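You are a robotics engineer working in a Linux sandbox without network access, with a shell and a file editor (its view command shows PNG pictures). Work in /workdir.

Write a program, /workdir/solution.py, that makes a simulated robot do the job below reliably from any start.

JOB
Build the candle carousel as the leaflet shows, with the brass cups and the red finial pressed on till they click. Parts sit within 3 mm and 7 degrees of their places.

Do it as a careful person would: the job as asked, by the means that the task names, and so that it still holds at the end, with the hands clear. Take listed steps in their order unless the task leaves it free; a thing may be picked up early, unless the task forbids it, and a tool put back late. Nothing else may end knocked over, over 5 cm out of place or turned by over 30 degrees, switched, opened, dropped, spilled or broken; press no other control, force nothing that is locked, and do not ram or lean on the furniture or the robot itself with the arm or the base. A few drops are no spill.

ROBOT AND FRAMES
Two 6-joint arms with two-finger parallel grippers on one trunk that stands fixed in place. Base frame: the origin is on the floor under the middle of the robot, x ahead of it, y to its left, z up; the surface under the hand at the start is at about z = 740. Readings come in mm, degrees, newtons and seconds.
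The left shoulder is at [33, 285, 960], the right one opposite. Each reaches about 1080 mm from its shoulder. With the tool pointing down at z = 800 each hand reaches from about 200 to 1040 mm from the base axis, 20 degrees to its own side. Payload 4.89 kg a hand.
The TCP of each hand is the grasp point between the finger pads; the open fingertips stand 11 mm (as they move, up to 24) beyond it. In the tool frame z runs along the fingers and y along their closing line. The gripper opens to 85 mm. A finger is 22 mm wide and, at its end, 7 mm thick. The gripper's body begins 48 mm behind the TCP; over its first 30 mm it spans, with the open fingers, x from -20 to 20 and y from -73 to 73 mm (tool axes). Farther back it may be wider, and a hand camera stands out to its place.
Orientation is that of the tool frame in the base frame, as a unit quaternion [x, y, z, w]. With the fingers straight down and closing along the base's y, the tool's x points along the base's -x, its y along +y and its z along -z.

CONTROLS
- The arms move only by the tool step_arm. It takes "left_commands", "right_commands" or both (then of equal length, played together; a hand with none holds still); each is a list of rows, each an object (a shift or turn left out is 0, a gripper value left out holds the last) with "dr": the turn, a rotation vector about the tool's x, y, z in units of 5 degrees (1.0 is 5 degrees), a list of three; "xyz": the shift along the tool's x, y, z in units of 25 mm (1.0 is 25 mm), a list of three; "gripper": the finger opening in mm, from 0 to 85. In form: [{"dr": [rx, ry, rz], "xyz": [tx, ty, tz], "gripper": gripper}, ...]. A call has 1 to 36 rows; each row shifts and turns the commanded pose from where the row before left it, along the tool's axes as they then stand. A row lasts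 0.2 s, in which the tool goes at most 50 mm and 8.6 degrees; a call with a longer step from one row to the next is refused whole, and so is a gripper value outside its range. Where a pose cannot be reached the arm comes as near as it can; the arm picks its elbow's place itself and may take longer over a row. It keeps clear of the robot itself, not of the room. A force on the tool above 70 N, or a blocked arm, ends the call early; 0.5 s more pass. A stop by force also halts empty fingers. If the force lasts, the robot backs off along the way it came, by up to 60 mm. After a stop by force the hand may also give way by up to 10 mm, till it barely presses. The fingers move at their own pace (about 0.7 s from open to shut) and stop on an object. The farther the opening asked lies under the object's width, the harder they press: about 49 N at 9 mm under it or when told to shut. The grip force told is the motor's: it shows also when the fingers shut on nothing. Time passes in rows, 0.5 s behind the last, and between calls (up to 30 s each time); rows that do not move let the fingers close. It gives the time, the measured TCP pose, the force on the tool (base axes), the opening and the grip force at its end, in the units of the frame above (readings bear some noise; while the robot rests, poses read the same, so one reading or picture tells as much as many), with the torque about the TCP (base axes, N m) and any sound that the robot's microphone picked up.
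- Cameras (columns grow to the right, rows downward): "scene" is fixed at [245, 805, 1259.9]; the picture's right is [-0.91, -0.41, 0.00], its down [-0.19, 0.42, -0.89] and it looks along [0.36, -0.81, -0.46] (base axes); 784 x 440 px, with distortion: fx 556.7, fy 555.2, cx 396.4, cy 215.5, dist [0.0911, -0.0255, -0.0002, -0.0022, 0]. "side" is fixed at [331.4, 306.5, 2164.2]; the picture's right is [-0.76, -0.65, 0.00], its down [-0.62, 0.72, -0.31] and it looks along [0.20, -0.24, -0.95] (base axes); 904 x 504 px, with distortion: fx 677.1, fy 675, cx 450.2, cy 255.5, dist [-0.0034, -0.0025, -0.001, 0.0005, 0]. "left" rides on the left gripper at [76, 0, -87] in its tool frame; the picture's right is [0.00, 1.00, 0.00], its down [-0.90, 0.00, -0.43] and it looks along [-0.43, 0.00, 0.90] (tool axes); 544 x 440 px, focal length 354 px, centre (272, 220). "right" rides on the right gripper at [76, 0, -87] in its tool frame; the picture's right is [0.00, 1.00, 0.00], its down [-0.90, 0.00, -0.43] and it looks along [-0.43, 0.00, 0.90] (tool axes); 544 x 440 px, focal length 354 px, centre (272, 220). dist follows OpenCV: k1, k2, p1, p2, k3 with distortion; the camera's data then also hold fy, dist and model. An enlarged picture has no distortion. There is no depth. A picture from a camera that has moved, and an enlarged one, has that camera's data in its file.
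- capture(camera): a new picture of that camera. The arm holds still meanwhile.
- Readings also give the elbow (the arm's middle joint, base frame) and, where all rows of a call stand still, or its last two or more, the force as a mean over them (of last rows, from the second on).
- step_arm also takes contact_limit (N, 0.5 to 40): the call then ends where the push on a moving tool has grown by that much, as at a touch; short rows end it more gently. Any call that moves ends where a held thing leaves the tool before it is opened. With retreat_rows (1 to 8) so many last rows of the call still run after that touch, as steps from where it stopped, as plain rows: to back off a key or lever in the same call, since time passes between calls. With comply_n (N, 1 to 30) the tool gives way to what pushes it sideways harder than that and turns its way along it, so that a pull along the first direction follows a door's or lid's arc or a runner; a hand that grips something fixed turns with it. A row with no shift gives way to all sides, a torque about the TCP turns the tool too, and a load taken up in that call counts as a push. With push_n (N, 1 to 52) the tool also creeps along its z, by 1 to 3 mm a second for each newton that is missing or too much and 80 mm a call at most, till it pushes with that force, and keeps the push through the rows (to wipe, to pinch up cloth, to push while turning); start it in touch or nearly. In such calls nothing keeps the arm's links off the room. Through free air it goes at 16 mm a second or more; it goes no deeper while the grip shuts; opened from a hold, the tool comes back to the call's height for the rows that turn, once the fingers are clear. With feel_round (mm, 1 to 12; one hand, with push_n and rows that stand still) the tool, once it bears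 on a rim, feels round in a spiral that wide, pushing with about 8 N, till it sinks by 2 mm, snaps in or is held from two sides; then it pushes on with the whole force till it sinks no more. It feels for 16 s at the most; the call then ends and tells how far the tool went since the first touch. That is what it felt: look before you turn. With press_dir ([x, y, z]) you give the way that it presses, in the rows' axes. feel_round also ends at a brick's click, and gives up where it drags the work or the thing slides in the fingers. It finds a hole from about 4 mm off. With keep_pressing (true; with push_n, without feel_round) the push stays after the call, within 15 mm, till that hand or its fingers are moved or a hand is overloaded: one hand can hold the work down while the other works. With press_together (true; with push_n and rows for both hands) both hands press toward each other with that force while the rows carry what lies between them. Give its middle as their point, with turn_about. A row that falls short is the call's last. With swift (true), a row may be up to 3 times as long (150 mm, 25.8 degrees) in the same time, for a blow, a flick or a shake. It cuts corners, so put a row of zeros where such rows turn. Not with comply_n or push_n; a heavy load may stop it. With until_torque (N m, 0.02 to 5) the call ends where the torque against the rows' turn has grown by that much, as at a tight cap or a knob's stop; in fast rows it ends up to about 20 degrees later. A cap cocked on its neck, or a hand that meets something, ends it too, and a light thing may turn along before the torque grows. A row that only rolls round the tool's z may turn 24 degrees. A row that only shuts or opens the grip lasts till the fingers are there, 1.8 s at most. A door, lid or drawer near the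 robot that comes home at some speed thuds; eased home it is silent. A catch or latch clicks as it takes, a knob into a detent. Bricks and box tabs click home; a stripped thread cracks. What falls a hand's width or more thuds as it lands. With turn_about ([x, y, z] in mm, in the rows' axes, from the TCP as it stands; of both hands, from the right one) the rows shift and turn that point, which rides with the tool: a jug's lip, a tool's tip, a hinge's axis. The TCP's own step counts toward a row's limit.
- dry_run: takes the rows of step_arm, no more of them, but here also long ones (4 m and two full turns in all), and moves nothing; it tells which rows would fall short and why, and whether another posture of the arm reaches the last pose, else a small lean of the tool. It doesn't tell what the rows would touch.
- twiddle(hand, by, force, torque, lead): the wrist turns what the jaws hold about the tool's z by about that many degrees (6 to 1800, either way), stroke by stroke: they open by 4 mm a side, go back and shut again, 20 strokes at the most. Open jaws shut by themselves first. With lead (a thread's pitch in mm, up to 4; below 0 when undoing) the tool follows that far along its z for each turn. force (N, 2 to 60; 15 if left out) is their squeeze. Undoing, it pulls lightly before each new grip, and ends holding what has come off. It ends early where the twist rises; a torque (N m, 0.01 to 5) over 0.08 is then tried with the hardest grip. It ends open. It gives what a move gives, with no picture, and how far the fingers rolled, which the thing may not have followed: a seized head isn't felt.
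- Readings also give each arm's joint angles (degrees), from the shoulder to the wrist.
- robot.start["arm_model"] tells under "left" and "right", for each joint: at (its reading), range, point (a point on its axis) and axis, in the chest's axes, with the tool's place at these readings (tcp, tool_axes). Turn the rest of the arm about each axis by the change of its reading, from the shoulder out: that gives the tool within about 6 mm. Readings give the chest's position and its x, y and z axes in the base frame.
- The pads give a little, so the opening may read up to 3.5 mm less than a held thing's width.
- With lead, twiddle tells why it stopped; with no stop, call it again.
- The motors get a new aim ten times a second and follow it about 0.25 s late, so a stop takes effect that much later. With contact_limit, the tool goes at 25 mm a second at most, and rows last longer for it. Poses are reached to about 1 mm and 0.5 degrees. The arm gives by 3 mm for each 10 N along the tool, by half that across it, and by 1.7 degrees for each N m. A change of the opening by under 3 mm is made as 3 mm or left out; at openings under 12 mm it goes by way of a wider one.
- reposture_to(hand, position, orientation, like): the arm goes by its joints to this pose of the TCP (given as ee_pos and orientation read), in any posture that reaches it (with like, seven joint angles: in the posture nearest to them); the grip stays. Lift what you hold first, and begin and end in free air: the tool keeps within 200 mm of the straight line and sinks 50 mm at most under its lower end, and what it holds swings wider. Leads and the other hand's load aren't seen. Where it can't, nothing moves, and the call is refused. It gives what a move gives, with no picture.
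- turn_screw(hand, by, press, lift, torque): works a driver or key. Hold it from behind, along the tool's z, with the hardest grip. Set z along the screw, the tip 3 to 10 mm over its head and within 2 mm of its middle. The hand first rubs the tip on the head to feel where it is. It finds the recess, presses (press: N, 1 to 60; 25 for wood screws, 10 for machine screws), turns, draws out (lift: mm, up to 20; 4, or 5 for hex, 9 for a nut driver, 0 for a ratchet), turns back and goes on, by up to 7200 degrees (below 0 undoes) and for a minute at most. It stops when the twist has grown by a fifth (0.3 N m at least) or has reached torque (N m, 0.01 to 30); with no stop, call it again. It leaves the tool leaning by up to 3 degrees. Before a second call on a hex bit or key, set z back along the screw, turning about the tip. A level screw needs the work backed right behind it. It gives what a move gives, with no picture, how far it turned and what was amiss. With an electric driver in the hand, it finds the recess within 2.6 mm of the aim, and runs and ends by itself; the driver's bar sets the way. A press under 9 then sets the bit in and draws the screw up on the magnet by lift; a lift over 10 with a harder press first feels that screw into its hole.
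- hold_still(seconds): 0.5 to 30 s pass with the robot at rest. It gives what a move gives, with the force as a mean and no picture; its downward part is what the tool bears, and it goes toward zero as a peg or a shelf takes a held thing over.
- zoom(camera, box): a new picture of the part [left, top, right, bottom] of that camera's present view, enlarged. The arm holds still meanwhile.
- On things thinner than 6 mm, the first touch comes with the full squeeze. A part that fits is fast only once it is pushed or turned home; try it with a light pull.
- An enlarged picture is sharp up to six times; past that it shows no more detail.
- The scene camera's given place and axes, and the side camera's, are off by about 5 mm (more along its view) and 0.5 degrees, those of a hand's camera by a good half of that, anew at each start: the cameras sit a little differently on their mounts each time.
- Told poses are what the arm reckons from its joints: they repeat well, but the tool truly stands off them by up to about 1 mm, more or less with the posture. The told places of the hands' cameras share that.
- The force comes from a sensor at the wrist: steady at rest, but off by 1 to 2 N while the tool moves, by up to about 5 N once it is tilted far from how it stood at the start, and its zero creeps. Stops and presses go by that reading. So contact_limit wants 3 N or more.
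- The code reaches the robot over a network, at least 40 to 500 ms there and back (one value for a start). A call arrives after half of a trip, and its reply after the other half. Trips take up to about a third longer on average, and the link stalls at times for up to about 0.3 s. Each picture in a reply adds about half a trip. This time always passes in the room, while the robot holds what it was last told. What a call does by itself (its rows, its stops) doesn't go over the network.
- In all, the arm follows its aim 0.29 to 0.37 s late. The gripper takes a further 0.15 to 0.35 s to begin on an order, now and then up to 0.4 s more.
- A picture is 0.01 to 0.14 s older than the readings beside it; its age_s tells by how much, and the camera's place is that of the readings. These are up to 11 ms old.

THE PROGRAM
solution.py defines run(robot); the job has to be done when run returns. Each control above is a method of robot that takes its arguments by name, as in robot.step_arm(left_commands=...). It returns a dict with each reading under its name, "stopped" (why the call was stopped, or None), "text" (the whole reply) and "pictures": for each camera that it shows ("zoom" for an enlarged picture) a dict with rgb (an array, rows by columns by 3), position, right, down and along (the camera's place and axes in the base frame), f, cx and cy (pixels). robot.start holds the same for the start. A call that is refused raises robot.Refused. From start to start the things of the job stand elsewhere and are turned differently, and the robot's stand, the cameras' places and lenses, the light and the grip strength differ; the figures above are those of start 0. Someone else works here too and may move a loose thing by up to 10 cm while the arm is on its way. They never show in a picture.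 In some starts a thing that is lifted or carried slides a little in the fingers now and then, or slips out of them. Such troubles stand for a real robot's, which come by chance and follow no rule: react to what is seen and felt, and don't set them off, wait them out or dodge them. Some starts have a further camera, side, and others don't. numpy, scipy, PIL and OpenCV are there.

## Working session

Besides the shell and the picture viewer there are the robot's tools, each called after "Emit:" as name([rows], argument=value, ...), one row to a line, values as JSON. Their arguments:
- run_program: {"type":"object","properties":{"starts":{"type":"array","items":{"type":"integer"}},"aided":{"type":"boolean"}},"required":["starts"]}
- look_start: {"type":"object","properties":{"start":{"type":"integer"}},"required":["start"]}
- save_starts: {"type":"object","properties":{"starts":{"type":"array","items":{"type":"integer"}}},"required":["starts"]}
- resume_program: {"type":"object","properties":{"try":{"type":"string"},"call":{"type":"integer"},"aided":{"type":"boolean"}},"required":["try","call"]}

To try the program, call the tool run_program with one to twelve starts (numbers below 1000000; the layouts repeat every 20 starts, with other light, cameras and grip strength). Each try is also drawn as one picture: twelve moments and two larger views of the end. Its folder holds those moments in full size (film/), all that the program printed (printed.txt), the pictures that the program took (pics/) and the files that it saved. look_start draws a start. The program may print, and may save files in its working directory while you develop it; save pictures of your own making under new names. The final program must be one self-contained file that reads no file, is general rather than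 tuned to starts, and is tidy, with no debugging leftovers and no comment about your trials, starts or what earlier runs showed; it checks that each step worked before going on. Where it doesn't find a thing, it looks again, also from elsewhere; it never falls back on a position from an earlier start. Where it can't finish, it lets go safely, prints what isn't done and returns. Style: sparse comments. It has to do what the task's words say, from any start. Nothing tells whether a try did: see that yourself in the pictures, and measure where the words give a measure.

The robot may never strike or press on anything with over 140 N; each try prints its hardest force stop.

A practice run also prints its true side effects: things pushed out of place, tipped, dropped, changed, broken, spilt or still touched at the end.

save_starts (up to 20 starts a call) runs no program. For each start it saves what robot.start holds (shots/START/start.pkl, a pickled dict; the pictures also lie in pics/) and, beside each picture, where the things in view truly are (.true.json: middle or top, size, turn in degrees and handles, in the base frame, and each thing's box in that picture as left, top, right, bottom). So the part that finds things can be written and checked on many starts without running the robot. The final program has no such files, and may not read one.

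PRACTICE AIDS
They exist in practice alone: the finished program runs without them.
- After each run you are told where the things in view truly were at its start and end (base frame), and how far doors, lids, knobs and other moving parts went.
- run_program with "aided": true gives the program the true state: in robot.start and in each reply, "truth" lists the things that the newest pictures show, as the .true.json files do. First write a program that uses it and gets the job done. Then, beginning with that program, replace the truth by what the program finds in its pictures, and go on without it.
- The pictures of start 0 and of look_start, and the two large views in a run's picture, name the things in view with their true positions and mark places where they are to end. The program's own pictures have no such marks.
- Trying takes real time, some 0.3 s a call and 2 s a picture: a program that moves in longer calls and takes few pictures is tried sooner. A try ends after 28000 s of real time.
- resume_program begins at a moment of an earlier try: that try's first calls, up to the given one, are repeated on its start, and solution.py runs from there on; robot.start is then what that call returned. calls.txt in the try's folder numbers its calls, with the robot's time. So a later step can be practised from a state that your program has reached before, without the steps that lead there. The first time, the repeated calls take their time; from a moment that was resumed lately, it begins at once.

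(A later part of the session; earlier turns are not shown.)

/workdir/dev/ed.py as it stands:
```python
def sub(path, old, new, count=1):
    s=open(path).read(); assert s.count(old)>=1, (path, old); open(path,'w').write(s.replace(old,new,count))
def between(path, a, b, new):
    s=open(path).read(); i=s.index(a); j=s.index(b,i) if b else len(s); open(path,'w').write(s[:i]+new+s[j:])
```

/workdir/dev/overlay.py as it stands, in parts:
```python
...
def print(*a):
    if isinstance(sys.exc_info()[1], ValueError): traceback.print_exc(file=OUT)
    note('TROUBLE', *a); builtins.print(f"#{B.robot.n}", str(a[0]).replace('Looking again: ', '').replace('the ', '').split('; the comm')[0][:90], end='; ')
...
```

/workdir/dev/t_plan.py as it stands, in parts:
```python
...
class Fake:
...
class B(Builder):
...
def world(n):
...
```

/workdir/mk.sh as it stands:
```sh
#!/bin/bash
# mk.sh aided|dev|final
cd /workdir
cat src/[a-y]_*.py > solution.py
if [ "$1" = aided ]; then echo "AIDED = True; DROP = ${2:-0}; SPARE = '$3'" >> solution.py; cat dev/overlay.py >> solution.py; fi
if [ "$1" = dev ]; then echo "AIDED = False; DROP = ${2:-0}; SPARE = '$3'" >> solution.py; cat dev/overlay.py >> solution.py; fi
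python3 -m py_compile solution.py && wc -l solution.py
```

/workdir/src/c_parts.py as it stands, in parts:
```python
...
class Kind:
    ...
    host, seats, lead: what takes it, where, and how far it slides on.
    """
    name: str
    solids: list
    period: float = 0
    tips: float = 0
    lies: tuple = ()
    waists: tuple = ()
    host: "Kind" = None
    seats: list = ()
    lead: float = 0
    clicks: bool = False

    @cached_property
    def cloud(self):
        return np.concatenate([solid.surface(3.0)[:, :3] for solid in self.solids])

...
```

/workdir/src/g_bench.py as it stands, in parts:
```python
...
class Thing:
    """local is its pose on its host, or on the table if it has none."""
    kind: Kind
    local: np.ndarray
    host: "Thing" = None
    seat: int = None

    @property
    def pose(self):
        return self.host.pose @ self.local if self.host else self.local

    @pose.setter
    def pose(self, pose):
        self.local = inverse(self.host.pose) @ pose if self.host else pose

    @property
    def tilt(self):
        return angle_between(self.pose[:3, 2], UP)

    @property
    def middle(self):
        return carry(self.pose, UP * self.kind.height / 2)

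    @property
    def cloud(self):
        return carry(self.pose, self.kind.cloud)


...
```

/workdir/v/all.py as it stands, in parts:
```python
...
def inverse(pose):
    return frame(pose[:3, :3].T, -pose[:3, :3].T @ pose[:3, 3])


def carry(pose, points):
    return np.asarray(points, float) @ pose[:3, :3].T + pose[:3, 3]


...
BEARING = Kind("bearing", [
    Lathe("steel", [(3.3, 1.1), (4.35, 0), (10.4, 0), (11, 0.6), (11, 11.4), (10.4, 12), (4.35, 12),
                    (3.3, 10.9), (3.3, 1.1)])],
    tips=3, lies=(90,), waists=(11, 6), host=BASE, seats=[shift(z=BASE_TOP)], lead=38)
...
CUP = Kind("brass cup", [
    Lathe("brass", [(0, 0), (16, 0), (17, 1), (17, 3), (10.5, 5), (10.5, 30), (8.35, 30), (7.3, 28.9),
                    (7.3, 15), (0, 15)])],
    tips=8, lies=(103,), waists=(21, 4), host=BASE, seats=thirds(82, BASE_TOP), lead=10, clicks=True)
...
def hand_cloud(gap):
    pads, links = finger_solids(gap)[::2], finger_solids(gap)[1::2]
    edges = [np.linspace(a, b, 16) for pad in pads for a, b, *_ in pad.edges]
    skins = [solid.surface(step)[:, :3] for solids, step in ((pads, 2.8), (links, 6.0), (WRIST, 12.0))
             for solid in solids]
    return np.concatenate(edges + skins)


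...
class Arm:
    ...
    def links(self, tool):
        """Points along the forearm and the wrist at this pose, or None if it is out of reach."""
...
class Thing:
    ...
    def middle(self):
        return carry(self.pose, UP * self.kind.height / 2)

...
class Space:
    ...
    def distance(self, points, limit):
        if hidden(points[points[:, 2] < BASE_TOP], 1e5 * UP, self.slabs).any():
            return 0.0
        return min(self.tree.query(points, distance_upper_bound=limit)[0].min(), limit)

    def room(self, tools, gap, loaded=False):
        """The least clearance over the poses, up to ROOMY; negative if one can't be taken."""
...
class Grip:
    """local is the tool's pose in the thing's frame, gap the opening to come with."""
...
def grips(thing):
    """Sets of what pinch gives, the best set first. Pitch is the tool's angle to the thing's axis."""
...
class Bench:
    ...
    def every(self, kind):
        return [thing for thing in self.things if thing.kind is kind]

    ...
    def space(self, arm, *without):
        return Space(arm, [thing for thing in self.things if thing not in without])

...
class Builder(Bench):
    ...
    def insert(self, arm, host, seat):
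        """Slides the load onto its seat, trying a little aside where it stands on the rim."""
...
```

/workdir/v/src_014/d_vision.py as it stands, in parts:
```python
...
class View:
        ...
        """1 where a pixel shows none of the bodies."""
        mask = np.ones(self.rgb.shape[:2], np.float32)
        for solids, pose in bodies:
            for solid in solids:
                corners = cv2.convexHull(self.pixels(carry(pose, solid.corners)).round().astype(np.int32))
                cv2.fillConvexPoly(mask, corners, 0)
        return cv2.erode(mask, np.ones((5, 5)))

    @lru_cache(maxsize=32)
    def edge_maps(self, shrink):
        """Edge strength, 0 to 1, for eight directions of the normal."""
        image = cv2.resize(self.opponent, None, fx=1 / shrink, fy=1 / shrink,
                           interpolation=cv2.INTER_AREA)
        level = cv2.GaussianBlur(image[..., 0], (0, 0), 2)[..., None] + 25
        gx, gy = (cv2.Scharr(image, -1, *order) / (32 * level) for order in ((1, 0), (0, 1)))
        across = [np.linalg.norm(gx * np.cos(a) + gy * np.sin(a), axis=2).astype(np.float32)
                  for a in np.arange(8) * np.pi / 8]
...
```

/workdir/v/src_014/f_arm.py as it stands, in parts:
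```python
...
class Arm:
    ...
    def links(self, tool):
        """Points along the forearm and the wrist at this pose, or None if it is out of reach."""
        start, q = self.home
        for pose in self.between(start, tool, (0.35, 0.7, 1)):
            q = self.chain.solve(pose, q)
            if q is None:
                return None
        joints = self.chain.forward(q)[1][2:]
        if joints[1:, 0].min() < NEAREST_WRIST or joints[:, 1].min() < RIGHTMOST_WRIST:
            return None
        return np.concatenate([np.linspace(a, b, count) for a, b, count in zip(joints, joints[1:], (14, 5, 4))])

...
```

View /workdir/v/a.png

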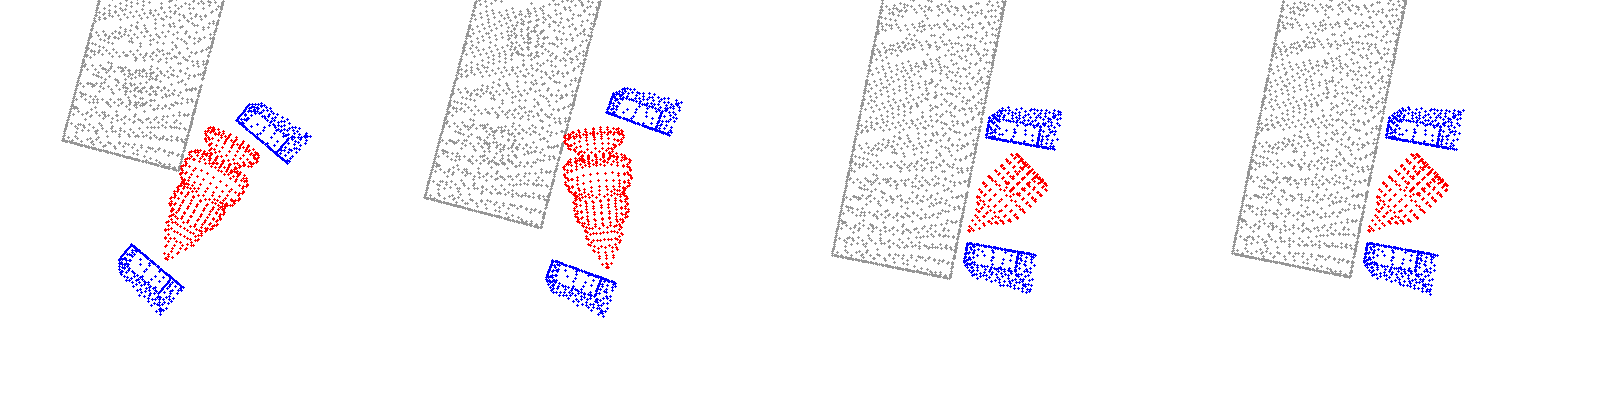

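```bash
cd /workdir; for s in 117 118 130; do echo == $s; ls -la --time-style=full-iso runs/014_start$s | cut -c24-; wc -l runs/014_start$s/log.txt; tail -4 runs/014_start$s/log.txt | cut -c1-220; cat runs/014_start$s/printed.txt | cut -c1-600; ls runs/014_start$s/pics | wc -l; done; free -m
```

```text
== 117

nt  4096 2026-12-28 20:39:01.179387928 +0000 .
nt  4096 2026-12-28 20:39:10.599388325 +0000 ..
nt 12288 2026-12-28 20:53:39.951424993 +0000 .link
nt 14808 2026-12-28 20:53:40.039424997 +0000 log.txt
nt  4096 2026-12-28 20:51:27.910642900 +0000 pics
nt    91 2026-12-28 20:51:09.486020972 +0000 printed.txt
nt 96281 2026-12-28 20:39:00.403967532 +0000 solution.py
184 runs/014_start117/log.txt
#150 find glass dome 0/1 next [0.25 [699 643   1] 0]
#150 fallen: steel bearing [536.  40.  27.] tilt 180 yaw -102.0 white turntable [645.  95.  37.] tilt 18 yaw 34.0
#150 find turntable 3/4 [0.36 [650  88  -1] 0] [0.36 [641  93  40] 0] [0.24 [158  10   0] 0] next [0.29 [650 116   1] 0]
  #151 t=530.1 r 18r  [380.8, -480.4, 1100.3] F [-0.07, -0.31, -0.67] g 85.2 0.0  
#70 TESTDROP bearing from [655.  45. 128.]; #135 TESTDROP turntable from [586.  43. 130.]; 
104
== 118

nt  4096 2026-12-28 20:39:10.715388330 +0000 .
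nt  4096 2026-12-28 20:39:10.599388325 +0000 ..
nt 12288 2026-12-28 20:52:15.475421430 +0000 .link
nt 15766 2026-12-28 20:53:13.839423892 +0000 log.txt
nt  4096 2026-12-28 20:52:15.463255332 +0000 pics
nt    86 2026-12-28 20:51:52.971420481 +0000 printed.txt
nt 96281 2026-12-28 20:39:09.949864990 +0000 solution.py
191 runs/014_start118/log.txt
#162 find clock 1/1 [0.44 [674 494   0] 0] next [0.38 [694 591   1] 0]
#162 find candle block 1/1 [0.87 [ 562 -168    0] 0] next
#162 find candle 3/3 [0.81 [ 571 -124    5] 0] [0.81 [ 562 -168    6] 0] [0.64 [ 552 -212    6] 0] next [0.66 [ 562 -168   21] 0]
#162 find tree 3/3 [0.78 [ 677 -117   -1] 0] [0.75 [752 400   0] 0] [0.89 [620 100  17] 102] next
#67 TESTDROP bearing from [829. 168. 178.]; #147 TESTDROP tree from [670.  83. 142.]; 
114
== 130

nt  4096 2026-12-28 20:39:00.979387919 +0000 .
nt  4096 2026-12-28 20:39:10.599388325 +0000 ..
nt 12288 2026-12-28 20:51:49.147420320 +0000 .link
nt 15875 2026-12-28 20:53:09.943423727 +0000 log.txt
nt  4096 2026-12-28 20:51:49.144667548 +0000 pics
nt    88 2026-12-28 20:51:28.931419467 +0000 printed.txt
nt 96281 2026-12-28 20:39:00.189924929 +0000 solution.py
190 runs/014_start130/log.txt
#160 find candle 3/3 [0.79 [523 -31   6] 0] [0.77 [529 -75   5] 0] [0.78 [517  13   6] 0] next
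#160 find tree 3/3 [0.73 [846 264   0] 0] [0.67 [891 387   0] 0] [0.72 [744 125  22] 0] next [0.62 [877 387  18] 101]
#160 find brass cup 3/3 [0.79 [723 230   1] 0] [0.82 [550 210   0] 0] [0.82 [854 186   1] 0] next [0.50 [546 222  17] 103]
#160 find finial 1/1 [0.80 [874 311  10] 88] next
#90 TESTDROP turntable from [749.  84. 130.]; #145 TESTDROP tree from [746. 126. 142.]; 
116
               total        used        free      shared  buff/cache   available
Mem:            3984         374        3034          13         806        3609
Swap:              0           0           0
```

```bash
cd /workdir; sed -i 's/@lru_cache(maxsize=32)/@lru_cache(maxsize=16)/' src/d_vision.py; rm -rf runs/00[2-8]_*/pics runs/009_*/pics runs/01[0-4]_*/pics; cd dev; export OMP_NUM_THREADS=1; timeout 570 python3 t_plan.py "range(0,20,2)" 0 0 > ../v/p0.txt 2>&1 & timeout 570 python3 t_plan.py "range(1,20,2)" 0 0 > ../v/p1.txt 2>&1; wait; cat ../v/p0.txt ../v/p1.txt
```

```text
0 69s 17 brasL15 finiL100 finiL58
2 56s 16 bearL15 finiL58
4 63s 17 brasL15 coluL15 finiL58
6 55s 16 brasL15 finiL58
8 63s 17 brasL15 finiL70 finiL58
10 83s 17 brasL15 finiL115 finiL58
12 75s 18 bearL15 treeL15 finiR85 finiR58
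14 68s 16 finiL135 finiL58
1 59s 15 finiL58
3 61s 16 brasL15 finiL58
5 61s 16 bearL15 finiL58
7 66s 16 treeR15 finiL52n
9 67s 17 brasL15 finiL100 finiL58
11 78s 16 finiL115 finiR58
13 63s 16 finiL85 finiL58
15 61s 16 brasL15 finiL58
```

```bash
cd /workdir/dev; cat > /tmp/a.py <<'E'
import sys; sys.argv=['x']; __name__='x'
exec(open('/workdir/dev/t_plan.py').read())
for n in (3,6,0,5):
    b=B(Fake(n)); b.things=world(n); arm=b.arms[0]
    for t in b.every(CUP)+b.every(BEARING):
        sp=b.space(arm,t); rs=[]
        for tool,w in next(grips(t)):
            g=Grip(arm,t,inverse(t.pose)@tool,w,round(w+16)); l=arm.links(tool)
            if l is None: continue
            d=sp.tree.query(l); rs.append((round(sp.room(g.approach,g.gap),1),round(sp.distance(carry(tool,hand_cloud(g.gap)),50)),round(d[0].min()),int(d[0].argmin()),sp.tree.data[d[1][d[0].argmin()]].round(),l[d[0].argmin()].round()))
        print(n,t.kind.name,t.middle.round(),max(rs,key=lambda r:r[:2]) if rs else None)
E
python3 /tmp/a.py
```

```text
Traceback (most recent call last):
  File "/tmp/a.py", line 2, in <module>
    exec(open('/workdir/dev/t_plan.py').read())
    ~~~~^^^^^^^^^^^^^^^^^^^^^^^^^^^^^^^^^^^^^^^
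  File "<string>", line 2, in <module>
  File "<string>", line 4, in <module>
  File "/workdir/v/all.py", line 228, in <module>
    @dataclass(eq=False)
     ~~~~~~~~~^^^^^^^^^^
AttributeError: 'NoneType' object has no attribute '__dict__'. Did you mean: '__dir__'?
```

```bash
cd /workdir; sed -i 's/host: "Kind" = None/host: object = None/' src/c_parts.py; sed -i 's/host: "Thing" = None/host: object = None/' src/g_bench.py; python3 /tmp/a.py
```

```text
3 brass cup [756.  99.  15.] (np.float64(20.8), 36, 96, 22, array([747., 192., 153.]), array([756.,  99., 173.]))
3 brass cup [774. -66.  15.] (25.0, 36, 126, 22, array([883., -67., 108.]), array([774., -66., 173.]))
3 brass cup [688. 198.  15.] (np.float64(-16.8), 8, 58, 22, array([742., 195., 153.]), array([688., 198., 173.]))
3 bearing [398.   6.   6.] (25.0, 50, 166, 22, array([416., 127.,  55.]), array([398.,   6., 168.]))
6 brass cup [635. 323.  15.] (25.0, 40, 100, 22, array([700., 249., 153.]), array([635., 323., 173.]))
6 brass cup [680. 186.  15.] (np.float64(-10.3), 1, 65, 22, array([702., 244., 154.]), array([680., 186., 173.]))
6 brass cup [751. 105.  15.] (25.0, 50, 120, 13, array([702., 247., 155.]), array([685., 253., 273.]))
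6 bearing [618. 248.   6.] (np.float64(8.2), 12, 83, 22, array([699., 246., 153.]), array([617., 248., 168.]))
0 brass cup [729. -47.  15.] (25.0, 48, 142, 22, array([762.,  25.,  55.]), array([729., -47., 173.]))
0 brass cup [802.  91.  15.] (np.float64(-12.8), 0, 62, 22, array([776., 143., 153.]), array([802.,  91., 173.]))
0 brass cup [ 808. -102.   15.] (25.0, 50, 143, 22, array([931., -89., 102.]), array([ 808., -102.,  173.]))
0 bearing [805. 328.   6.] (25.0, 50, 142, 22, array([928., 328.,  97.]), array([805., 328., 168.]))
5 brass cup [499. 306.  15.] (25.0, 50, 153, 22, array([494., 209.,  55.]), array([499., 306., 173.]))
5 brass cup [785. -47.  15.] (25.0, 34, 124, 22, array([893., -46., 112.]), array([785., -47., 173.]))
5 brass cup [786. 169.  15.] (np.float64(5.8), 26, 81, 21, array([740., 235., 154.]), array([753., 174., 207.]))
5 bearing [692. 286.   6.] (np.float64(-9.7), 16, 65, 22, array([737., 241., 153.]), array([692., 286., 168.]))
```

```bash
cd /workdir; cat > /tmp/e.py <<'E'
import sys; sys.path.insert(0,'/workdir/dev')
from ed import *
sub('/workdir/src/f_arm.py','''        return np.concatenate([np.linspace(a, b, count) for a, b, count in zip(joints, joints[1:], (14, 5, 4))])''',
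'''        elbow, first, second, _ = joints
        return np.r_[np.linspace(elbow, first, 14), np.linspace(first, second, 5),
                     np.linspace(second, carry(tool, (0, 0, -245)), 4)]''')
E
python3 /tmp/e.py;  cd dev; export OMP_NUM_THREADS=1; timeout 570 python3 t_plan.py "[0,4,6,8,10,12,16,18]" 0 0 > ../v/p0.txt 2>&1 & timeout 570 python3 t_plan.py "[2,3,5,7,9,15,17,19]" 0 0 > ../v/p1.txt 2>&1; wait; cat ../v/p0.txt ../v/p1.txt; cd ..; ./mk.sh aided 0.3
```

```text
0 62s 16 finiL100 finiL58
4 62s 16 coluL15 finiL58
6 50s 15 finiL58
8 61s 16 finiL70 finiL58
10 69s 16 finiL115 finiL58
12 62s 16 finiR85 finiR58
16 60s 16 finiL135 finiL58
18 62s 15 finiL58
2 51s 15 finiL58
3 58s 15 finiL58
5 58s 15 finiL58
7 65s 15 finiL52n
9 63s 16 finiL100 finiL58
15 56s 15 finiL58
17 68s 16 finiL85 finiL58
19 59s 16 finiL55 finiL58
1948 solution.py
```

Emit:
run_program(starts=[117,118,130], aided=true)

```text
start 117: the program ran to its end; ended at 4186 s after 1197 calls; force stops 0; side effects: none; picture: runs/015_start117/film.png
truly, at the start (base frame, mm): carousel base middle [618.0, 61.0, 769.0], turned -92.0 degrees; steel bearing middle [635.0, 231.0, 746.0], turned 92.0 degrees; white turntable middle [534.0, 354.0, 762.0], turned 51.0 degrees; wooden fir tree middle [793.0, 146.0, 767.0], turned 70.0 degrees; wooden fir tree middle [434.0, 175.0, 767.0], turned 72.0 degrees; wooden fir tree middle [729.0, 307.0, 767.0], turned -46.0 degrees; turned column middle [795.0, 228.0, 817.0], turned 111.0 degrees; fan wheel middle [754.0, -288.0, 757.0], turned -18.0 degrees; small red candle middle [579.0, -146.0, 781.0], turned 79.0 degrees; small red candle middle [570.0, -191.0, 781.0], turned 79.0 degrees; small red candle middle [562.0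, -235.0, 781.0], turned 79.0 degrees; red finial middle [820.0, 284.0, 751.0], turned -156.0 degrees; brass candle cup middle [647.0, 422.0, 755.0], turned -34.0 degrees; brass candle cup middle [573.0, 223.0, 755.0], turned -163.0 degrees; brass candle cup middle [783.0, -68.0, 755.0], turned -75.0 degrees; candle block middle [570.0, -191.0, 751.0], turned 79.0 degrees
truly, at the end (base frame, mm): carousel base middle [617.0, 61.0, 769.0], turned -93.0 degrees; white turntable middle [617.0, 61.0, 795.0], turned 26.0 degrees; wooden fir tree middle [633.0, 29.0, 808.0], turned 152.0 degrees; wooden fir tree middle [637.0, 91.0, 808.0], turned 99.0 degrees; wooden fir tree middle [581.0, 64.0, 808.0], turned -59.0 degrees; turned column middle [617.0, 61.0, 880.0], turned -168.0 degrees; fan wheel middle [617.0, 61.0, 930.0], turned 11.0 degrees; small red candle middle [573.0, -8.0, 811.0], turned 89.0 degrees; small red candle middle [580.0, 134.0, 811.0], turned 76.0 degrees; small red candle middle [699.0, 57.0, 811.0], turned 62.0 degrees; red finial middle [617.0, 61.0, 965.0], turned -169.0 degrees; brass candle cup middle [573.0, -8.0, 776.0], turned -154.0 degrees; brass candle cup middle [580.0, 134.0, 776.0], turned -81.0 degrees; brass candle cup middle [699.0, 57.0, 776.0], turned -80.0 degrees; clock head middle [570.0, 545.0, 783.0], turned -90.0 degrees; slotted block middle [570.0, 545.0, 748.0], turned 90.0 degrees
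#69 TESTDROP bearing from [655.  45. 128.]; #125 TESTDROP turntable from [663.  62. 130.]; #159 TESTDROP turntable from [658.  25. 130.]; #259 TESTDROP tree from [673.  11. 142.]; #337 TESTDROP brass cup from [738.  43. 123.]; #391 TESTDROP brass cup from [709. 163. 123.]; #474 TESTDROP brass cup from [661. 123. 122.]; #513 TESTDROP brass cup from [612. 109. 123.]; #551 out of place or in way: tree; #681 TESTDROP brass cup from [470. 275.  32.]; #739 TESTDROP brass cup from [440. 260.  15.]; #888 TESTDROP column from [653.  43. 137.]; #947 TESTDROP column from [560.  30. 164.]; #1074 TESTDROP finial from [640.  70. 315.]; #1114 TESTDROP finial from [470. 260.  15.]; VERDICT 14 [1.4 0.  1. ]

start 118: the program ran to its end; ended at 4677 s after 1386 calls; force stops 0; side effects: none; picture: runs/015_start118/film.png
truly, at the start (base frame, mm): carousel base middle [745.0, 20.0, 769.0], turned -90.0 degrees; steel bearing middle [870.0, 306.0, 746.0], turned -69.0 degrees; white turntable middle [644.0, 364.0, 762.0], turned 71.0 degrees; wooden fir tree middle [678.0, -117.0, 767.0], turned 103.0 degrees; wooden fir tree middle [521.0, 92.0, 767.0], turned 124.0 degrees; wooden fir tree middle [753.0, 399.0, 767.0], turned -115.0 degrees; turned column middle [888.0, 226.0, 817.0], turned 92.0 degrees; fan wheel middle [723.0, -277.0, 757.0], turned 175.0 degrees; small red candle middle [572.0, -124.0, 781.0], turned 78.0 degrees; small red candle middle [563.0, -168.0, 781.0], turned 78.0 degrees; small red candle middle [554.0, -212.0, 781.0], turned 78.0 degrees; red finial middle [752.0, 306.0, 751.0], turned 157.0 degrees; brass candle cup middle [886.0, -89.0, 755.0], turned -171.0 degrees; brass candle cup middle [711.0, 186.0, 755.0],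 turned -141.0 degrees; brass candle cup middle [824.0, 204.0, 755.0], turned 47.0 degrees; candle block middle [563.0, -168.0, 751.0], turned 78.0 degrees
truly, at the end (base frame, mm): carousel base middle [745.0, 21.0, 769.0], turned -90.0 degrees; white turntable middle [745.0, 21.0, 795.0], turned 32.0 degrees; wooden fir tree middle [762.0, 53.0, 808.0], turned -78.0 degrees; wooden fir tree middle [764.0, -9.0, 808.0], turned -130.0 degrees; wooden fir tree middle [710.0, 20.0, 808.0], turned 41.0 degrees; turned column middle [745.0, 22.0, 880.0], turned 79.0 degrees; fan wheel middle [746.0, 21.0, 930.0], turned -163.0 degrees; small red candle middle [703.0, -50.0, 811.0], turned 80.0 degrees; small red candle middle [703.0, 92.0, 811.0], turned 63.0 degrees; small red candle middle [827.0, 22.0, 811.0], turned 69.0 degrees; red finial middle [745.0, 22.0, 965.0], turned 101.0 degrees; brass candle cup middle [704.0, 92.0, 776.0], turned 99.0 degrees; brass candle cup middle [827.0, 21.0, 776.0], turned -81.0 degrees; brass candle cup middle [704.0, -50.0, 776.0], turned 110.0 degrees; clock head middle [670.0, 495.0, 783.0], turned -90.0 degrees
#98 TESTDROP turntable from [730. 146. 130.]; #153 TESTDROP tree from [796.  75. 142.]; #200 TESTDROP tree from [793.  77. 142.]; #300 TESTDROP tree from [746.  68. 142.]; #342 TESTDROP tree from [745.   4. 142.]; #428 TESTDROP tree from [523. 123.  32.]; #498 brass cup is not where it was; #552 TESTDROP brass cup from [667. 212. 122.]; #646 TESTDROP brass cup from [766.  57. 122.]; #691 TESTDROP brass cup from [560. 215.  97.]; #728 out of place or in way: tree; #764 tree is not between fingers; #802 tree is not between fingers; #853 tree is not where it was; #1098 TESTDROP fan wheel from [ 742. -119.  277.]; #1139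 fan wheel is askew in fingers; #1187 fan wheel is askew in fingers; #1277 TESTDROP finial from [561. 199. 240.]; #1317 TESTDROP finial from [545. 191.  34.]; VERDICT 14 [1.5 0.  2. ]

start 130: the program ran to its end; ended at 4065 s after 1322 calls; force stops 0; side effects: none; picture: runs/015_start130/film.png
truly, at the start (base frame, mm): carousel base middle [695.0, 70.0, 769.0], turned -90.0 degrees; steel bearing middle [498.0, 120.0, 746.0], turned 116.0 degrees; white turntable middle [662.0, 326.0, 762.0], turned -97.0 degrees; wooden fir tree middle [893.0, 388.0, 767.0], turned 173.0 degrees; wooden fir tree middle [450.0, 210.0, 767.0], turned 166.0 degrees; wooden fir tree middle [845.0, 266.0, 767.0], turned -98.0 degrees; turned column middle [850.0, 128.0, 817.0], turned 75.0 degrees; fan wheel middle [717.0, -268.0, 757.0], turned -169.0 degrees; small red candle middle [517.0, 14.0, 781.0], turned 98.0 degrees; small red candle middle [523.0, -31.0, 781.0], turned 98.0 degrees; small red candle middle [530.0, -75.0, 781.0], turned 98.0 degrees; red finial middle [879.0, 330.0, 751.0], turned -104.0 degrees; brass candle cup middle [549.0, 210.0, 755.0], turned -169.0 degrees; brass candle cup middle [721.0, 230.0, 755.0], turned -85.0 degrees; brass candle cup middle [853.0, 187.0, 755.0], turned -63.0 degrees; candle block middle [523.0, -31.0, 751.0], turned 98.0 degrees
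truly, at the end (base frame, mm): carousel base middle [695.0, 76.0, 769.0], turned -87.0 degrees; white turntable middle [695.0, 75.0, 795.0], turned -88.0 degrees; wooden fir tree middle [714.0, 45.0, 808.0], turned -143.0 degrees; wooden fir tree middle [712.0, 107.0, 808.0], turned -178.0 degrees; wooden fir tree middle [659.0, 74.0, 808.0], turned -112.0 degrees; turned column middle [694.0, 75.0, 880.0], turned 62.0 degrees; fan wheel middle [695.0, 75.0, 930.0], turned -118.0 degrees; small red candle middle [777.0, 81.0, 811.0], turned 117.0 degrees; small red candle middle [659.0, 3.0, 811.0], turned 104.0 degrees; small red candle middle [649.0, 144.0, 811.0], turned 57.0 degrees; red finial middle [694.0, 75.0, 965.0], turned 32.0 degrees; brass candle cup middle [658.0, 2.0, 776.0], turned -44.0 degrees; brass candle cup middle [777.0, 81.0, 776.0], turned -79.0 degrees; brass candle cup middle [650.0, 144.0, 776.0], turned -159.0 degrees; clock head middle [620.0, 545.0, 783.0], turned -90.0 degrees; slotted block middle [620.0, 545.0, 748.0], turned 90.0 degrees
#89 TESTDROP turntable from [749.  84. 130.]; #144 TESTDROP tree from [746. 125. 142.]; #258 brass cup has slipped out; #331 TESTDROP brass cup from [817.  60. 123.]; #417 TESTDROP brass cup from [689. 119. 123.]; #469 out of place or in way: tree; #502 tree has slipped out; #603 TESTDROP brass cup from [688. 127. 123.]; #640 out of place or in way: tree; #762 TESTDROP brass cup from [688. 124. 123.]; #813 out of place or in way: tree; #899 brass cup is not where it was; #965 TESTDROP brass cup from [478. 230.  14.]; #1239 TESTDROP finial from [461. 244.  34.]; VERDICT 14 [1.7 0.  1. ]
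```

```bash
cd /workdir && ls && wc -l src/*.py && cat mk.sh && cat src/a_head.py src/b_shapes.py src/c_parts.py
```

```text
__pycache__
dev
explib.py
mk.sh
mosaic.py
pics
runs
shots
solution.py
src
start0
tools_load.py
v
   76 src/a_head.py
  135 src/b_shapes.py
  148 src/c_parts.py
  211 src/d_vision.py
  114 src/e_measure.py
  231 src/f_arm.py
   81 src/g_bench.py
  131 src/h_find.py
   75 src/i_grips.py
  571 src/j_task.py
 1773 total
#!/bin/bash
# mk.sh aided|dev|final
cd /workdir
cat src/[a-y]_*.py > solution.py
if [ "$1" = aided ]; then echo "AIDED = True; DROP = ${2:-0}; SPARE = '$3'" >> solution.py; cat dev/overlay.py >> solution.py; fi
if [ "$1" = dev ]; then echo "AIDED = False; DROP = ${2:-0}; SPARE = '$3'" >> solution.py; cat dev/overlay.py >> solution.py; fi
python3 -m py_compile solution.py && wc -l solution.py
"""Builds the candle carousel in the leaflet's order.

Parts are found by fitting the outlines of their shapes to the hand cameras'
pictures. Units are mm, N and degrees; poses are 4 x 4 matrices.
"""
from collections import Counter
from contextlib import suppress
from dataclasses import dataclass, replace
from functools import cached_property, lru_cache
from itertools import product

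import cv2
import numpy as np
from scipy.optimize import least_squares
from scipy.spatial import ConvexHull, KDTree
from scipy.spatial.transform import Rotation

UP = np.array([0.0, 0.0, 1.0])


def unit(v):
    return v / np.maximum(np.linalg.norm(v, axis=-1, keepdims=True), 1e-12)


def frame(rotation=np.eye(3), origin=(0, 0, 0)):
    pose = np.eye(4)
    pose[:3, :3], pose[:3, 3] = rotation, origin
    return pose


def shift(x=0.0, y=0.0, z=0.0):
    return frame(origin=(x, y, z))


def turn(x=0.0, y=0.0, z=0.0):
    return frame(Rotation.from_rotvec([x, y, z], degrees=True).as_matrix())


def inverse(pose):
    return frame(pose[:3, :3].T, -pose[:3, :3].T @ pose[:3, 3])


def carry(pose, points):
    return np.asarray(points, float) @ pose[:3, :3].T + pose[:3, 3]


def moved(pose, by):
    return shift(*by) @ pose


def raised(pose, by):
    return moved(pose, UP * by)


def spun(pose, x=0.0, y=0.0, z=0.0):
    """The pose turned about its own origin, by a rotation vector in base axes."""
    return frame(turn(x, y, z)[:3, :3] @ pose[:3, :3], pose[:3, 3])


def heading(v):
    return float(np.degrees(np.arctan2(v[1], v[0])))


def wrap(angle, period=360.0):
    return (angle + period / 2) % period - period / 2


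def angle_between(a, b):
    return float(np.degrees(np.arccos(np.clip(unit(a) @ unit(b), -1, 1))))


def apart(a, b):
    """Level distance between two poses."""
    return float(np.linalg.norm(a[:2, 3] - b[:2, 3]))


# ---------------------------------------------------------------- shapes

class Lathe:
    """A turned solid. Its (r, z) profile runs from the foot outward, up and back in."""

    def __init__(self, colour, profile, at=(0, 0, 0)):
        self.colour, self.at = colour, np.array(at, float)
        self.profile = np.array(profile, float)
        self.run = np.diff(self.profile, axis=0)
        self.normals = unit(self.run[:, ::-1] * [1, -1])
        r, z = self.profile.T
        self.centre = self.at + UP * (z.min() + z.max()) / 2
        self.radius = np.hypot(r.max(), np.ptp(z) / 2)
        self.corners = self.at + np.concatenate([self.sweep(rz, np.arange(24) * np.pi / 12) for rz in self.profile])

    @staticmethod
    def sweep(rz, phi):
        rz = np.broadcast_to(rz, (len(phi), 2))
        return np.stack([rz[:, 0] * np.cos(phi), rz[:, 0] * np.sin(phi), rz[:, 1]], 1)

    def outline(self, eye, step):
        """Rows of point, tangent, outward normal and 1 on a silhouette or 0 on a crease."""
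        eye = eye - self.at
        rows = [np.zeros((0, 10))]
        for corner, before, after in zip(self.profile[1:], self.normals, self.normals[1:]):
            if corner[0] < 0.5:
                continue
            count = max(8, int(2 * np.pi * corner[0] / step))
            phi = (np.arange(count) + 0.5) * 2 * np.pi / count
            points = self.sweep(corner, phi)
            faces = [np.sum(self.sweep(n, phi) * (eye - points), 1) > 0 for n in (before, after)]
            rim = faces[0] != faces[1]
            keep = rim | (faces[0] & (before @ after < 0.87))
            rows.append(np.c_[points, self.sweep([1, 0], phi + np.pi / 2),
                              self.sweep(unit(before + after), phi), rim][keep])
        reach, bearing = np.hypot(eye[0], eye[1]), np.arctan2(eye[1], eye[0])
        for start, run, (nr, nz) in zip(self.profile, self.run, self.normals):
            lean = nr * start[0] - nz * (eye[2] - start[1])
            if nr <= 0 or abs(lean) >= nr * reach:
                continue
            count = max(1, round(np.linalg.norm(run) / step))
            rz = start + run * (np.arange(count)[:, None] + 0.5) / count
            for side in (-1, 1):
                phi = np.full(count, bearing + side * np.arccos(lean / (nr * reach)))
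                rows.append(np.c_[self.sweep(rz, phi), self.sweep(unit(run), phi),
                                  self.sweep([nr, nz], phi), np.ones(count)])
        rows = np.concatenate(rows)
        rows[:, :3] += self.at
        return rows

    def surface(self, step):
        """Rows of point and outward normal."""
        rows = []
        for start, run, normal in zip(self.profile, self.run, self.normals):
            count = max(1, round(np.linalg.norm(run) / step))
            for rz in start + run * (np.arange(count)[:, None] + 0.5) / count:
                phi = np.linspace(0, 2 * np.pi, max(4, int(2 * np.pi * rz[0] / step)), False)
                rows.append(np.c_[self.sweep(rz, phi) + self.at, self.sweep(normal, phi)])
        return np.concatenate(rows)

    def hides(self, points, eye):
        p, d = (points - self.at)[:, None], (eye - points)[:, None]
        (r0, z0), (dr, dz) = self.profile[:-1].T, self.run.T
        dz = np.where(dz == 0, 1e-3, dz)
        k, m = r0 * dz + dr * (p[..., 2] - z0), dr * d[..., 2]
        a = dz ** 2 * np.sum(d[..., :2] ** 2, -1) - m ** 2
        b = dz ** 2 * np.sum((p * d)[..., :2], -1) - k * m
        c = dz ** 2 * np.sum(p[..., :2] ** 2, -1) - k ** 2
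        hit = np.zeros(a.shape, bool)
        with np.errstate(invalid="ignore", divide="ignore"):
            root = np.sqrt(b * b - a * c)
            for t in ((-b - root) / a, (-b + root) / a):
                along = (p[..., 2] + t * d[..., 2] - z0) / dz
                hit |= (t > 0) & (t < 1) & (along >= 0) & (along <= 1)
        return hit.any(1)


class Hull:
    """A convex solid given by its corners."""

    def __init__(self, colour, corners):
        self.colour, self.corners = colour, np.array(corners, float)
        hull = ConvexHull(self.corners)
        self.planes, self.triangles = hull.equations, self.corners[hull.simplices]
        self.centre = self.corners.mean(0)
        self.radius = np.linalg.norm(self.corners - self.centre, axis=1).max()
        self.edges = [(*np.delete(self.triangles[i], k, 0), self.planes[i, :3], self.planes[j, :3])
                      for i in range(len(self.planes)) for k, j in enumerate(hull.neighbors[i])
                      if i < j and self.planes[i, :3] @ self.planes[j, :3] < 0.999]

    def outline(self, eye, step):
        rows = [np.zeros((0, 10))]
        for a, b, before, after in self.edges:
            count = round(np.linalg.norm(b - a) / step)
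            faces = before @ (eye - a) > 0, after @ (eye - a) > 0
            if count and any(faces):
                points = a + (b - a) * (np.arange(count)[:, None] + 0.5) / count
                rest = np.r_[unit(b - a), unit(before + after), faces[0] != faces[1]]
                rows.append(np.c_[points, np.tile(rest, (count, 1))])
        return np.concatenate(rows)

    def surface(self, step):
        rows = [np.zeros((0, 6))]
        for (a, b, c), plane in zip(self.triangles, self.planes):
            index = np.arange(round(np.linalg.norm(np.cross(b - a, c - a)) / 2 / step ** 2)) + 1
            u, v = np.sqrt(index * 0.7549 % 1)[:, None], (index * 0.5698 % 1)[:, None]
            rows.append(np.c_[a + u * (b - a + v * (c - b)), np.tile(plane[:3], (len(index), 1))])
        return np.concatenate(rows)

    def hides(self, points, eye):
        height = points @ self.planes[:, :3].T + self.planes[:, 3]
        rate = (eye - points) @ self.planes[:, :3].T
        t = -height / np.where(rate == 0, 1e-12, rate)
        return np.where(rate < 0, t, 0).max(1) < np.where(rate < 0, 1, t).min(1)


def box(colour, xs, ys, zs):
    return Hull(colour, [(x, y, z) for x in xs for y in ys for z in zs])


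def hidden(points, eye, bodies):
    """Which points the eye can't see for the bodies, each a (solids, pose)."""
    covered = np.zeros(len(points), bool)
    for solids, pose in bodies:
        back = inverse(pose)
        local, source = carry(back, points), carry(back, eye)
        rays = unit(local - source)
        for solid in solids:
            near = np.linalg.norm(np.cross(rays, solid.centre - source), axis=1) < solid.radius
            near &= ~covered
            if near.any():
                covered[near] = solid.hides(local[near], source)
    return covered


# ---------------------------------------------------------------- the kit and the hand

def peg(radius, height, at):
    return Lathe("pine", [(0, 0), (radius, 0), (radius, height - 1), (radius - 1, height), (0, height)], at)


def thirds(radius, z):
    return [turn(z=120 * k) @ shift(radius, 0, z) for k in range(3)]


def blade(angle):
    corners = [(x, side * y, z) for x, y in ((14, 3), (74, 16.2), (85, 9))
               for side in (-1, 1) for z in (-1, 1)]
    return Hull("pine", carry(turn(z=angle) @ shift(z=9) @ turn(x=24), corners))


@dataclass(eq=False)
class Kind:
    """period: the turn after which it looks the same, 0 if it is round.
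    tips: the fingertips' height over its foot for a grip from the top.
    lies, waists: the tilts at which it rests on its side, and where to grip it then.
    host, seats, lead: what takes it, where, and how far it slides on.
    """
    name: str
    solids: list
    period: float = 0
    tips: float = 0
    lies: tuple = ()
    waists: tuple = ()
    host: object = None
    seats: list = ()
    lead: float = 0
    clicks: bool = False

    @cached_property
    def cloud(self):
        return np.concatenate([solid.surface(3.0)[:, :3] for solid in self.solids])

    @cached_property
    def marks(self):
        """The solids off its axis, which show how it is turned."""
        return [solid for solid in self.solids if np.hypot(*solid.centre[:2]) > 10]

    @cached_property
    def core(self):
        return Kind(self.name, [solid for solid in self.solids if solid not in self.marks])

    @cached_property
    def height(self):
        return self.cloud[:, 2].max()

    @cached_property
    def radius(self):
        return np.hypot(*self.cloud[:, :2].T).max()

    def resting(self, tilt, yaw=0.0, level=0.0):
        """Its pose when it rests at that tilt, with its middle over the origin."""
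        pose = turn(z=yaw) @ turn(y=tilt) @ shift(z=-self.height / 2)
        return raised(pose, level - carry(pose, self.cloud)[:, 2].min())


BASE_TOP, SOCKET = 21.0, 6.0
BASE = Kind("base", [
    Lathe("pine", [(0, 0), (103.5, 0), (103.5, 4), (105, 6.5), (105, 16), (103.8, 18.5), (101.3, 20.3),
                   (97.5, 21), (0, 21)]),
    Lathe("steel", [(0, 21), (3, 21), (3, 57.3), (1.5, 58.8), (0, 58.8)]),
    *(peg(4, 10, seat[:3, 3]) for seat in thirds(82, BASE_TOP))], period=120)
BEARING = Kind("bearing", [
    Lathe("steel", [(3.3, 1.1), (4.35, 0), (10.4, 0), (11, 0.6), (11, 11.4), (10.4, 12), (4.35, 12),
                    (3.3, 10.9), (3.3, 1.1)])],
    tips=3, lies=(90,), waists=(11, 6), host=BASE, seats=[shift(z=BASE_TOP)], lead=38)
TURNTABLE = Kind("turntable", [
    Lathe("white", [(0, 0), (51, 0), (52, 1), (52, 7), (51, 8), (11, 8), (11, 30), (0, 30)]),
    peg(5, 14, (0, 0, 30)), *(peg(3, 8, seat[:3, 3]) for seat in thirds(36, 8))],
    period=120, tips=13, host=BASE, seats=[shift(z=33) @ turn(z=60)], lead=26)
TREE = Kind("tree", [
    Lathe("green", [(0, 11), (13.4, 11), (13.4, 21), (9.3, 25), (10.75, 26), (10.75, 34), (7.4, 38),
                    (7.2, 43.5), (1, 55), (0, 55)]),
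    Lathe("pine", [(0, 0), (11.3, 0), (12, 0.7), (12, 4), (7, 6.5), (7, 11), (0, 11)])],
    tips=9, lies=(102, 90), waists=(13, 22), host=TURNTABLE, seats=thirds(36, 8), lead=8)
CUP = Kind("brass cup", [
    Lathe("brass", [(0, 0), (16, 0), (17, 1), (17, 3), (10.5, 5), (10.5, 30), (8.35, 30), (7.3, 28.9),
                    (7.3, 15), (0, 15)])],
    tips=8, lies=(103,), waists=(21, 4), host=BASE, seats=thirds(82, BASE_TOP), lead=10, clicks=True)
CANDLE = Kind("candle", [
    Lathe("red", [(0, 0), (6, 0), (7, 1), (7, 64), (2.5, 70), (0, 70)]),
    Lathe("white", [(0, 70), (0.6, 70), (0.6, 75.7), (0, 75.7)])],
    tips=40, lies=(90,), waists=(28, 50, 12), host=CUP, seats=[shift(z=15)], lead=15)
COLUMN = Kind("column", [
    Lathe("pine", [(0, 0), (13.2, 0), (14, 0.8), (14, 20), (7.5, 26), (7.5, 59.3), (9.5, 64), (7.5, 68.5),
                   (7.5, 98), (12, 103), (12, 110), (4, 110), (4, 154), (3, 155), (0, 155)])],
    tips=116, lies=(91,), waists=(42, 84, 132), host=TURNTABLE, seats=[shift(z=30)], lead=14)
FAN = Kind("fan wheel", [
    Lathe("red", [(4.25, 1), (5.3, 0), (12, 0), (13, 1), (13, 33), (12, 34), (5.3, 34), (4.25, 33), (4.25, 1)]),
    *(blade(45 * k) for k in range(8))],
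    period=45, tips=18, host=COLUMN, seats=[shift(z=110)], lead=45)
FINIAL = Kind("finial", [
    Lathe("red", [(0, 12), (4, 12), (4, 1), (5, 0), (10, 0), (10, 12), (10.5, 16), (8.5, 22), (3.2, 27.7),
                  (0.8, 35), (0, 35)])],
    tips=3, lies=(88, 108), waists=(12.5,), host=COLUMN, seats=[shift(z=145)], lead=10, clicks=True)

STEPS = [BEARING, TURNTABLE, TREE, CUP, CANDLE, COLUMN, FAN, FINIAL]

BLOCK = Kind("candle block", [box("pine", (-72, 72), (-24, 24), (0, 22))], period=180)
LEAFLET = Kind("leaflet", [Hull("white", [(x, y, z) for x, z in ((0, 0), (193, 0), (153, 265))
                                          for y in (-210, 210)])], period=360)
DOME = Kind("glass dome", [
    Lathe("brass", [(0, 166), (13.5, 166), (13.5, 171), (9.6, 175), (9.6, 189), (0, 189)]),
    Lathe("glass", [(0, 0), (66, 0), (66, 115), (58, 140), (38, 160), (0, 166)])])
CLOCK = Kind("clock", [
    Hull("brass", [(x, 29 * np.cos(a), 50 + 29 * np.sin(a)) for x in (-13, 13) for a in np.arange(16) * np.pi / 8]),
    box("pine", (-24, 24), (-40, 40), (0, 21))], period=180)

CAMERA_ON_TOOL = frame(np.array([[0, 1, 0], [-0.90298, 0, -0.42969], [-0.42969, 0, 0.90298]]).T,
                       (76.3, 0, -87.5))
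WRIST = [Lathe("black", [(0, -295), (44, -295), (44, -90), (30, -70), (0, -70)]),
         box("black", (-60, -40), (-25, 25), (-150, -90)),
         Hull("black", np.r_[carry(CAMERA_ON_TOOL, [(x, y, z) for x in (-23, 23) for y in (-17, 17)
                                                    for z in (-30, 1)]), [(40, -12, -135), (40, 12, -135)]])]


def finger_reach(gap):
    """How far the fingertips stand beyond the TCP."""
    return 23.5 - 12.8 * (gap / 85) ** 2.5


@lru_cache
def finger_solids(gap):
    tip, half = finger_reach(gap), gap / 2
    solids = []
    for side in (-1, 1):
        pad = [(x, half + y, tip + z) for x in (-11, 11) for y, z in ((0, 0), (8, 0), (21, -38), (0, -38))]
        links = [(x, half + y, tip - 38) for x in (-14, 14) for y in (0, 26)]
        links += [(x, y, z) for x in (-20, 20) for y, z in ((half, -48), (60 + gap / 6, -48),
                                                            (60 + gap / 6, -95), (min(half, 10), -95))]
        solids += [Hull("black", np.multiply(corners, [1, side, 1])) for corners in (pad, links)]
    return solids


@lru_cache
def hand_cloud(gap):
    pads, links = finger_solids(gap)[::2], finger_solids(gap)[1::2]
    edges = [np.linspace(a, b, 16) for pad in pads for a, b, *_ in pad.edges]
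    skins = [solid.surface(step)[:, :3] for solids, step in ((pads, 2.8), (links, 6.0), (WRIST, 12.0))
             for solid in solids]
    return np.concatenate(edges + skins)
```

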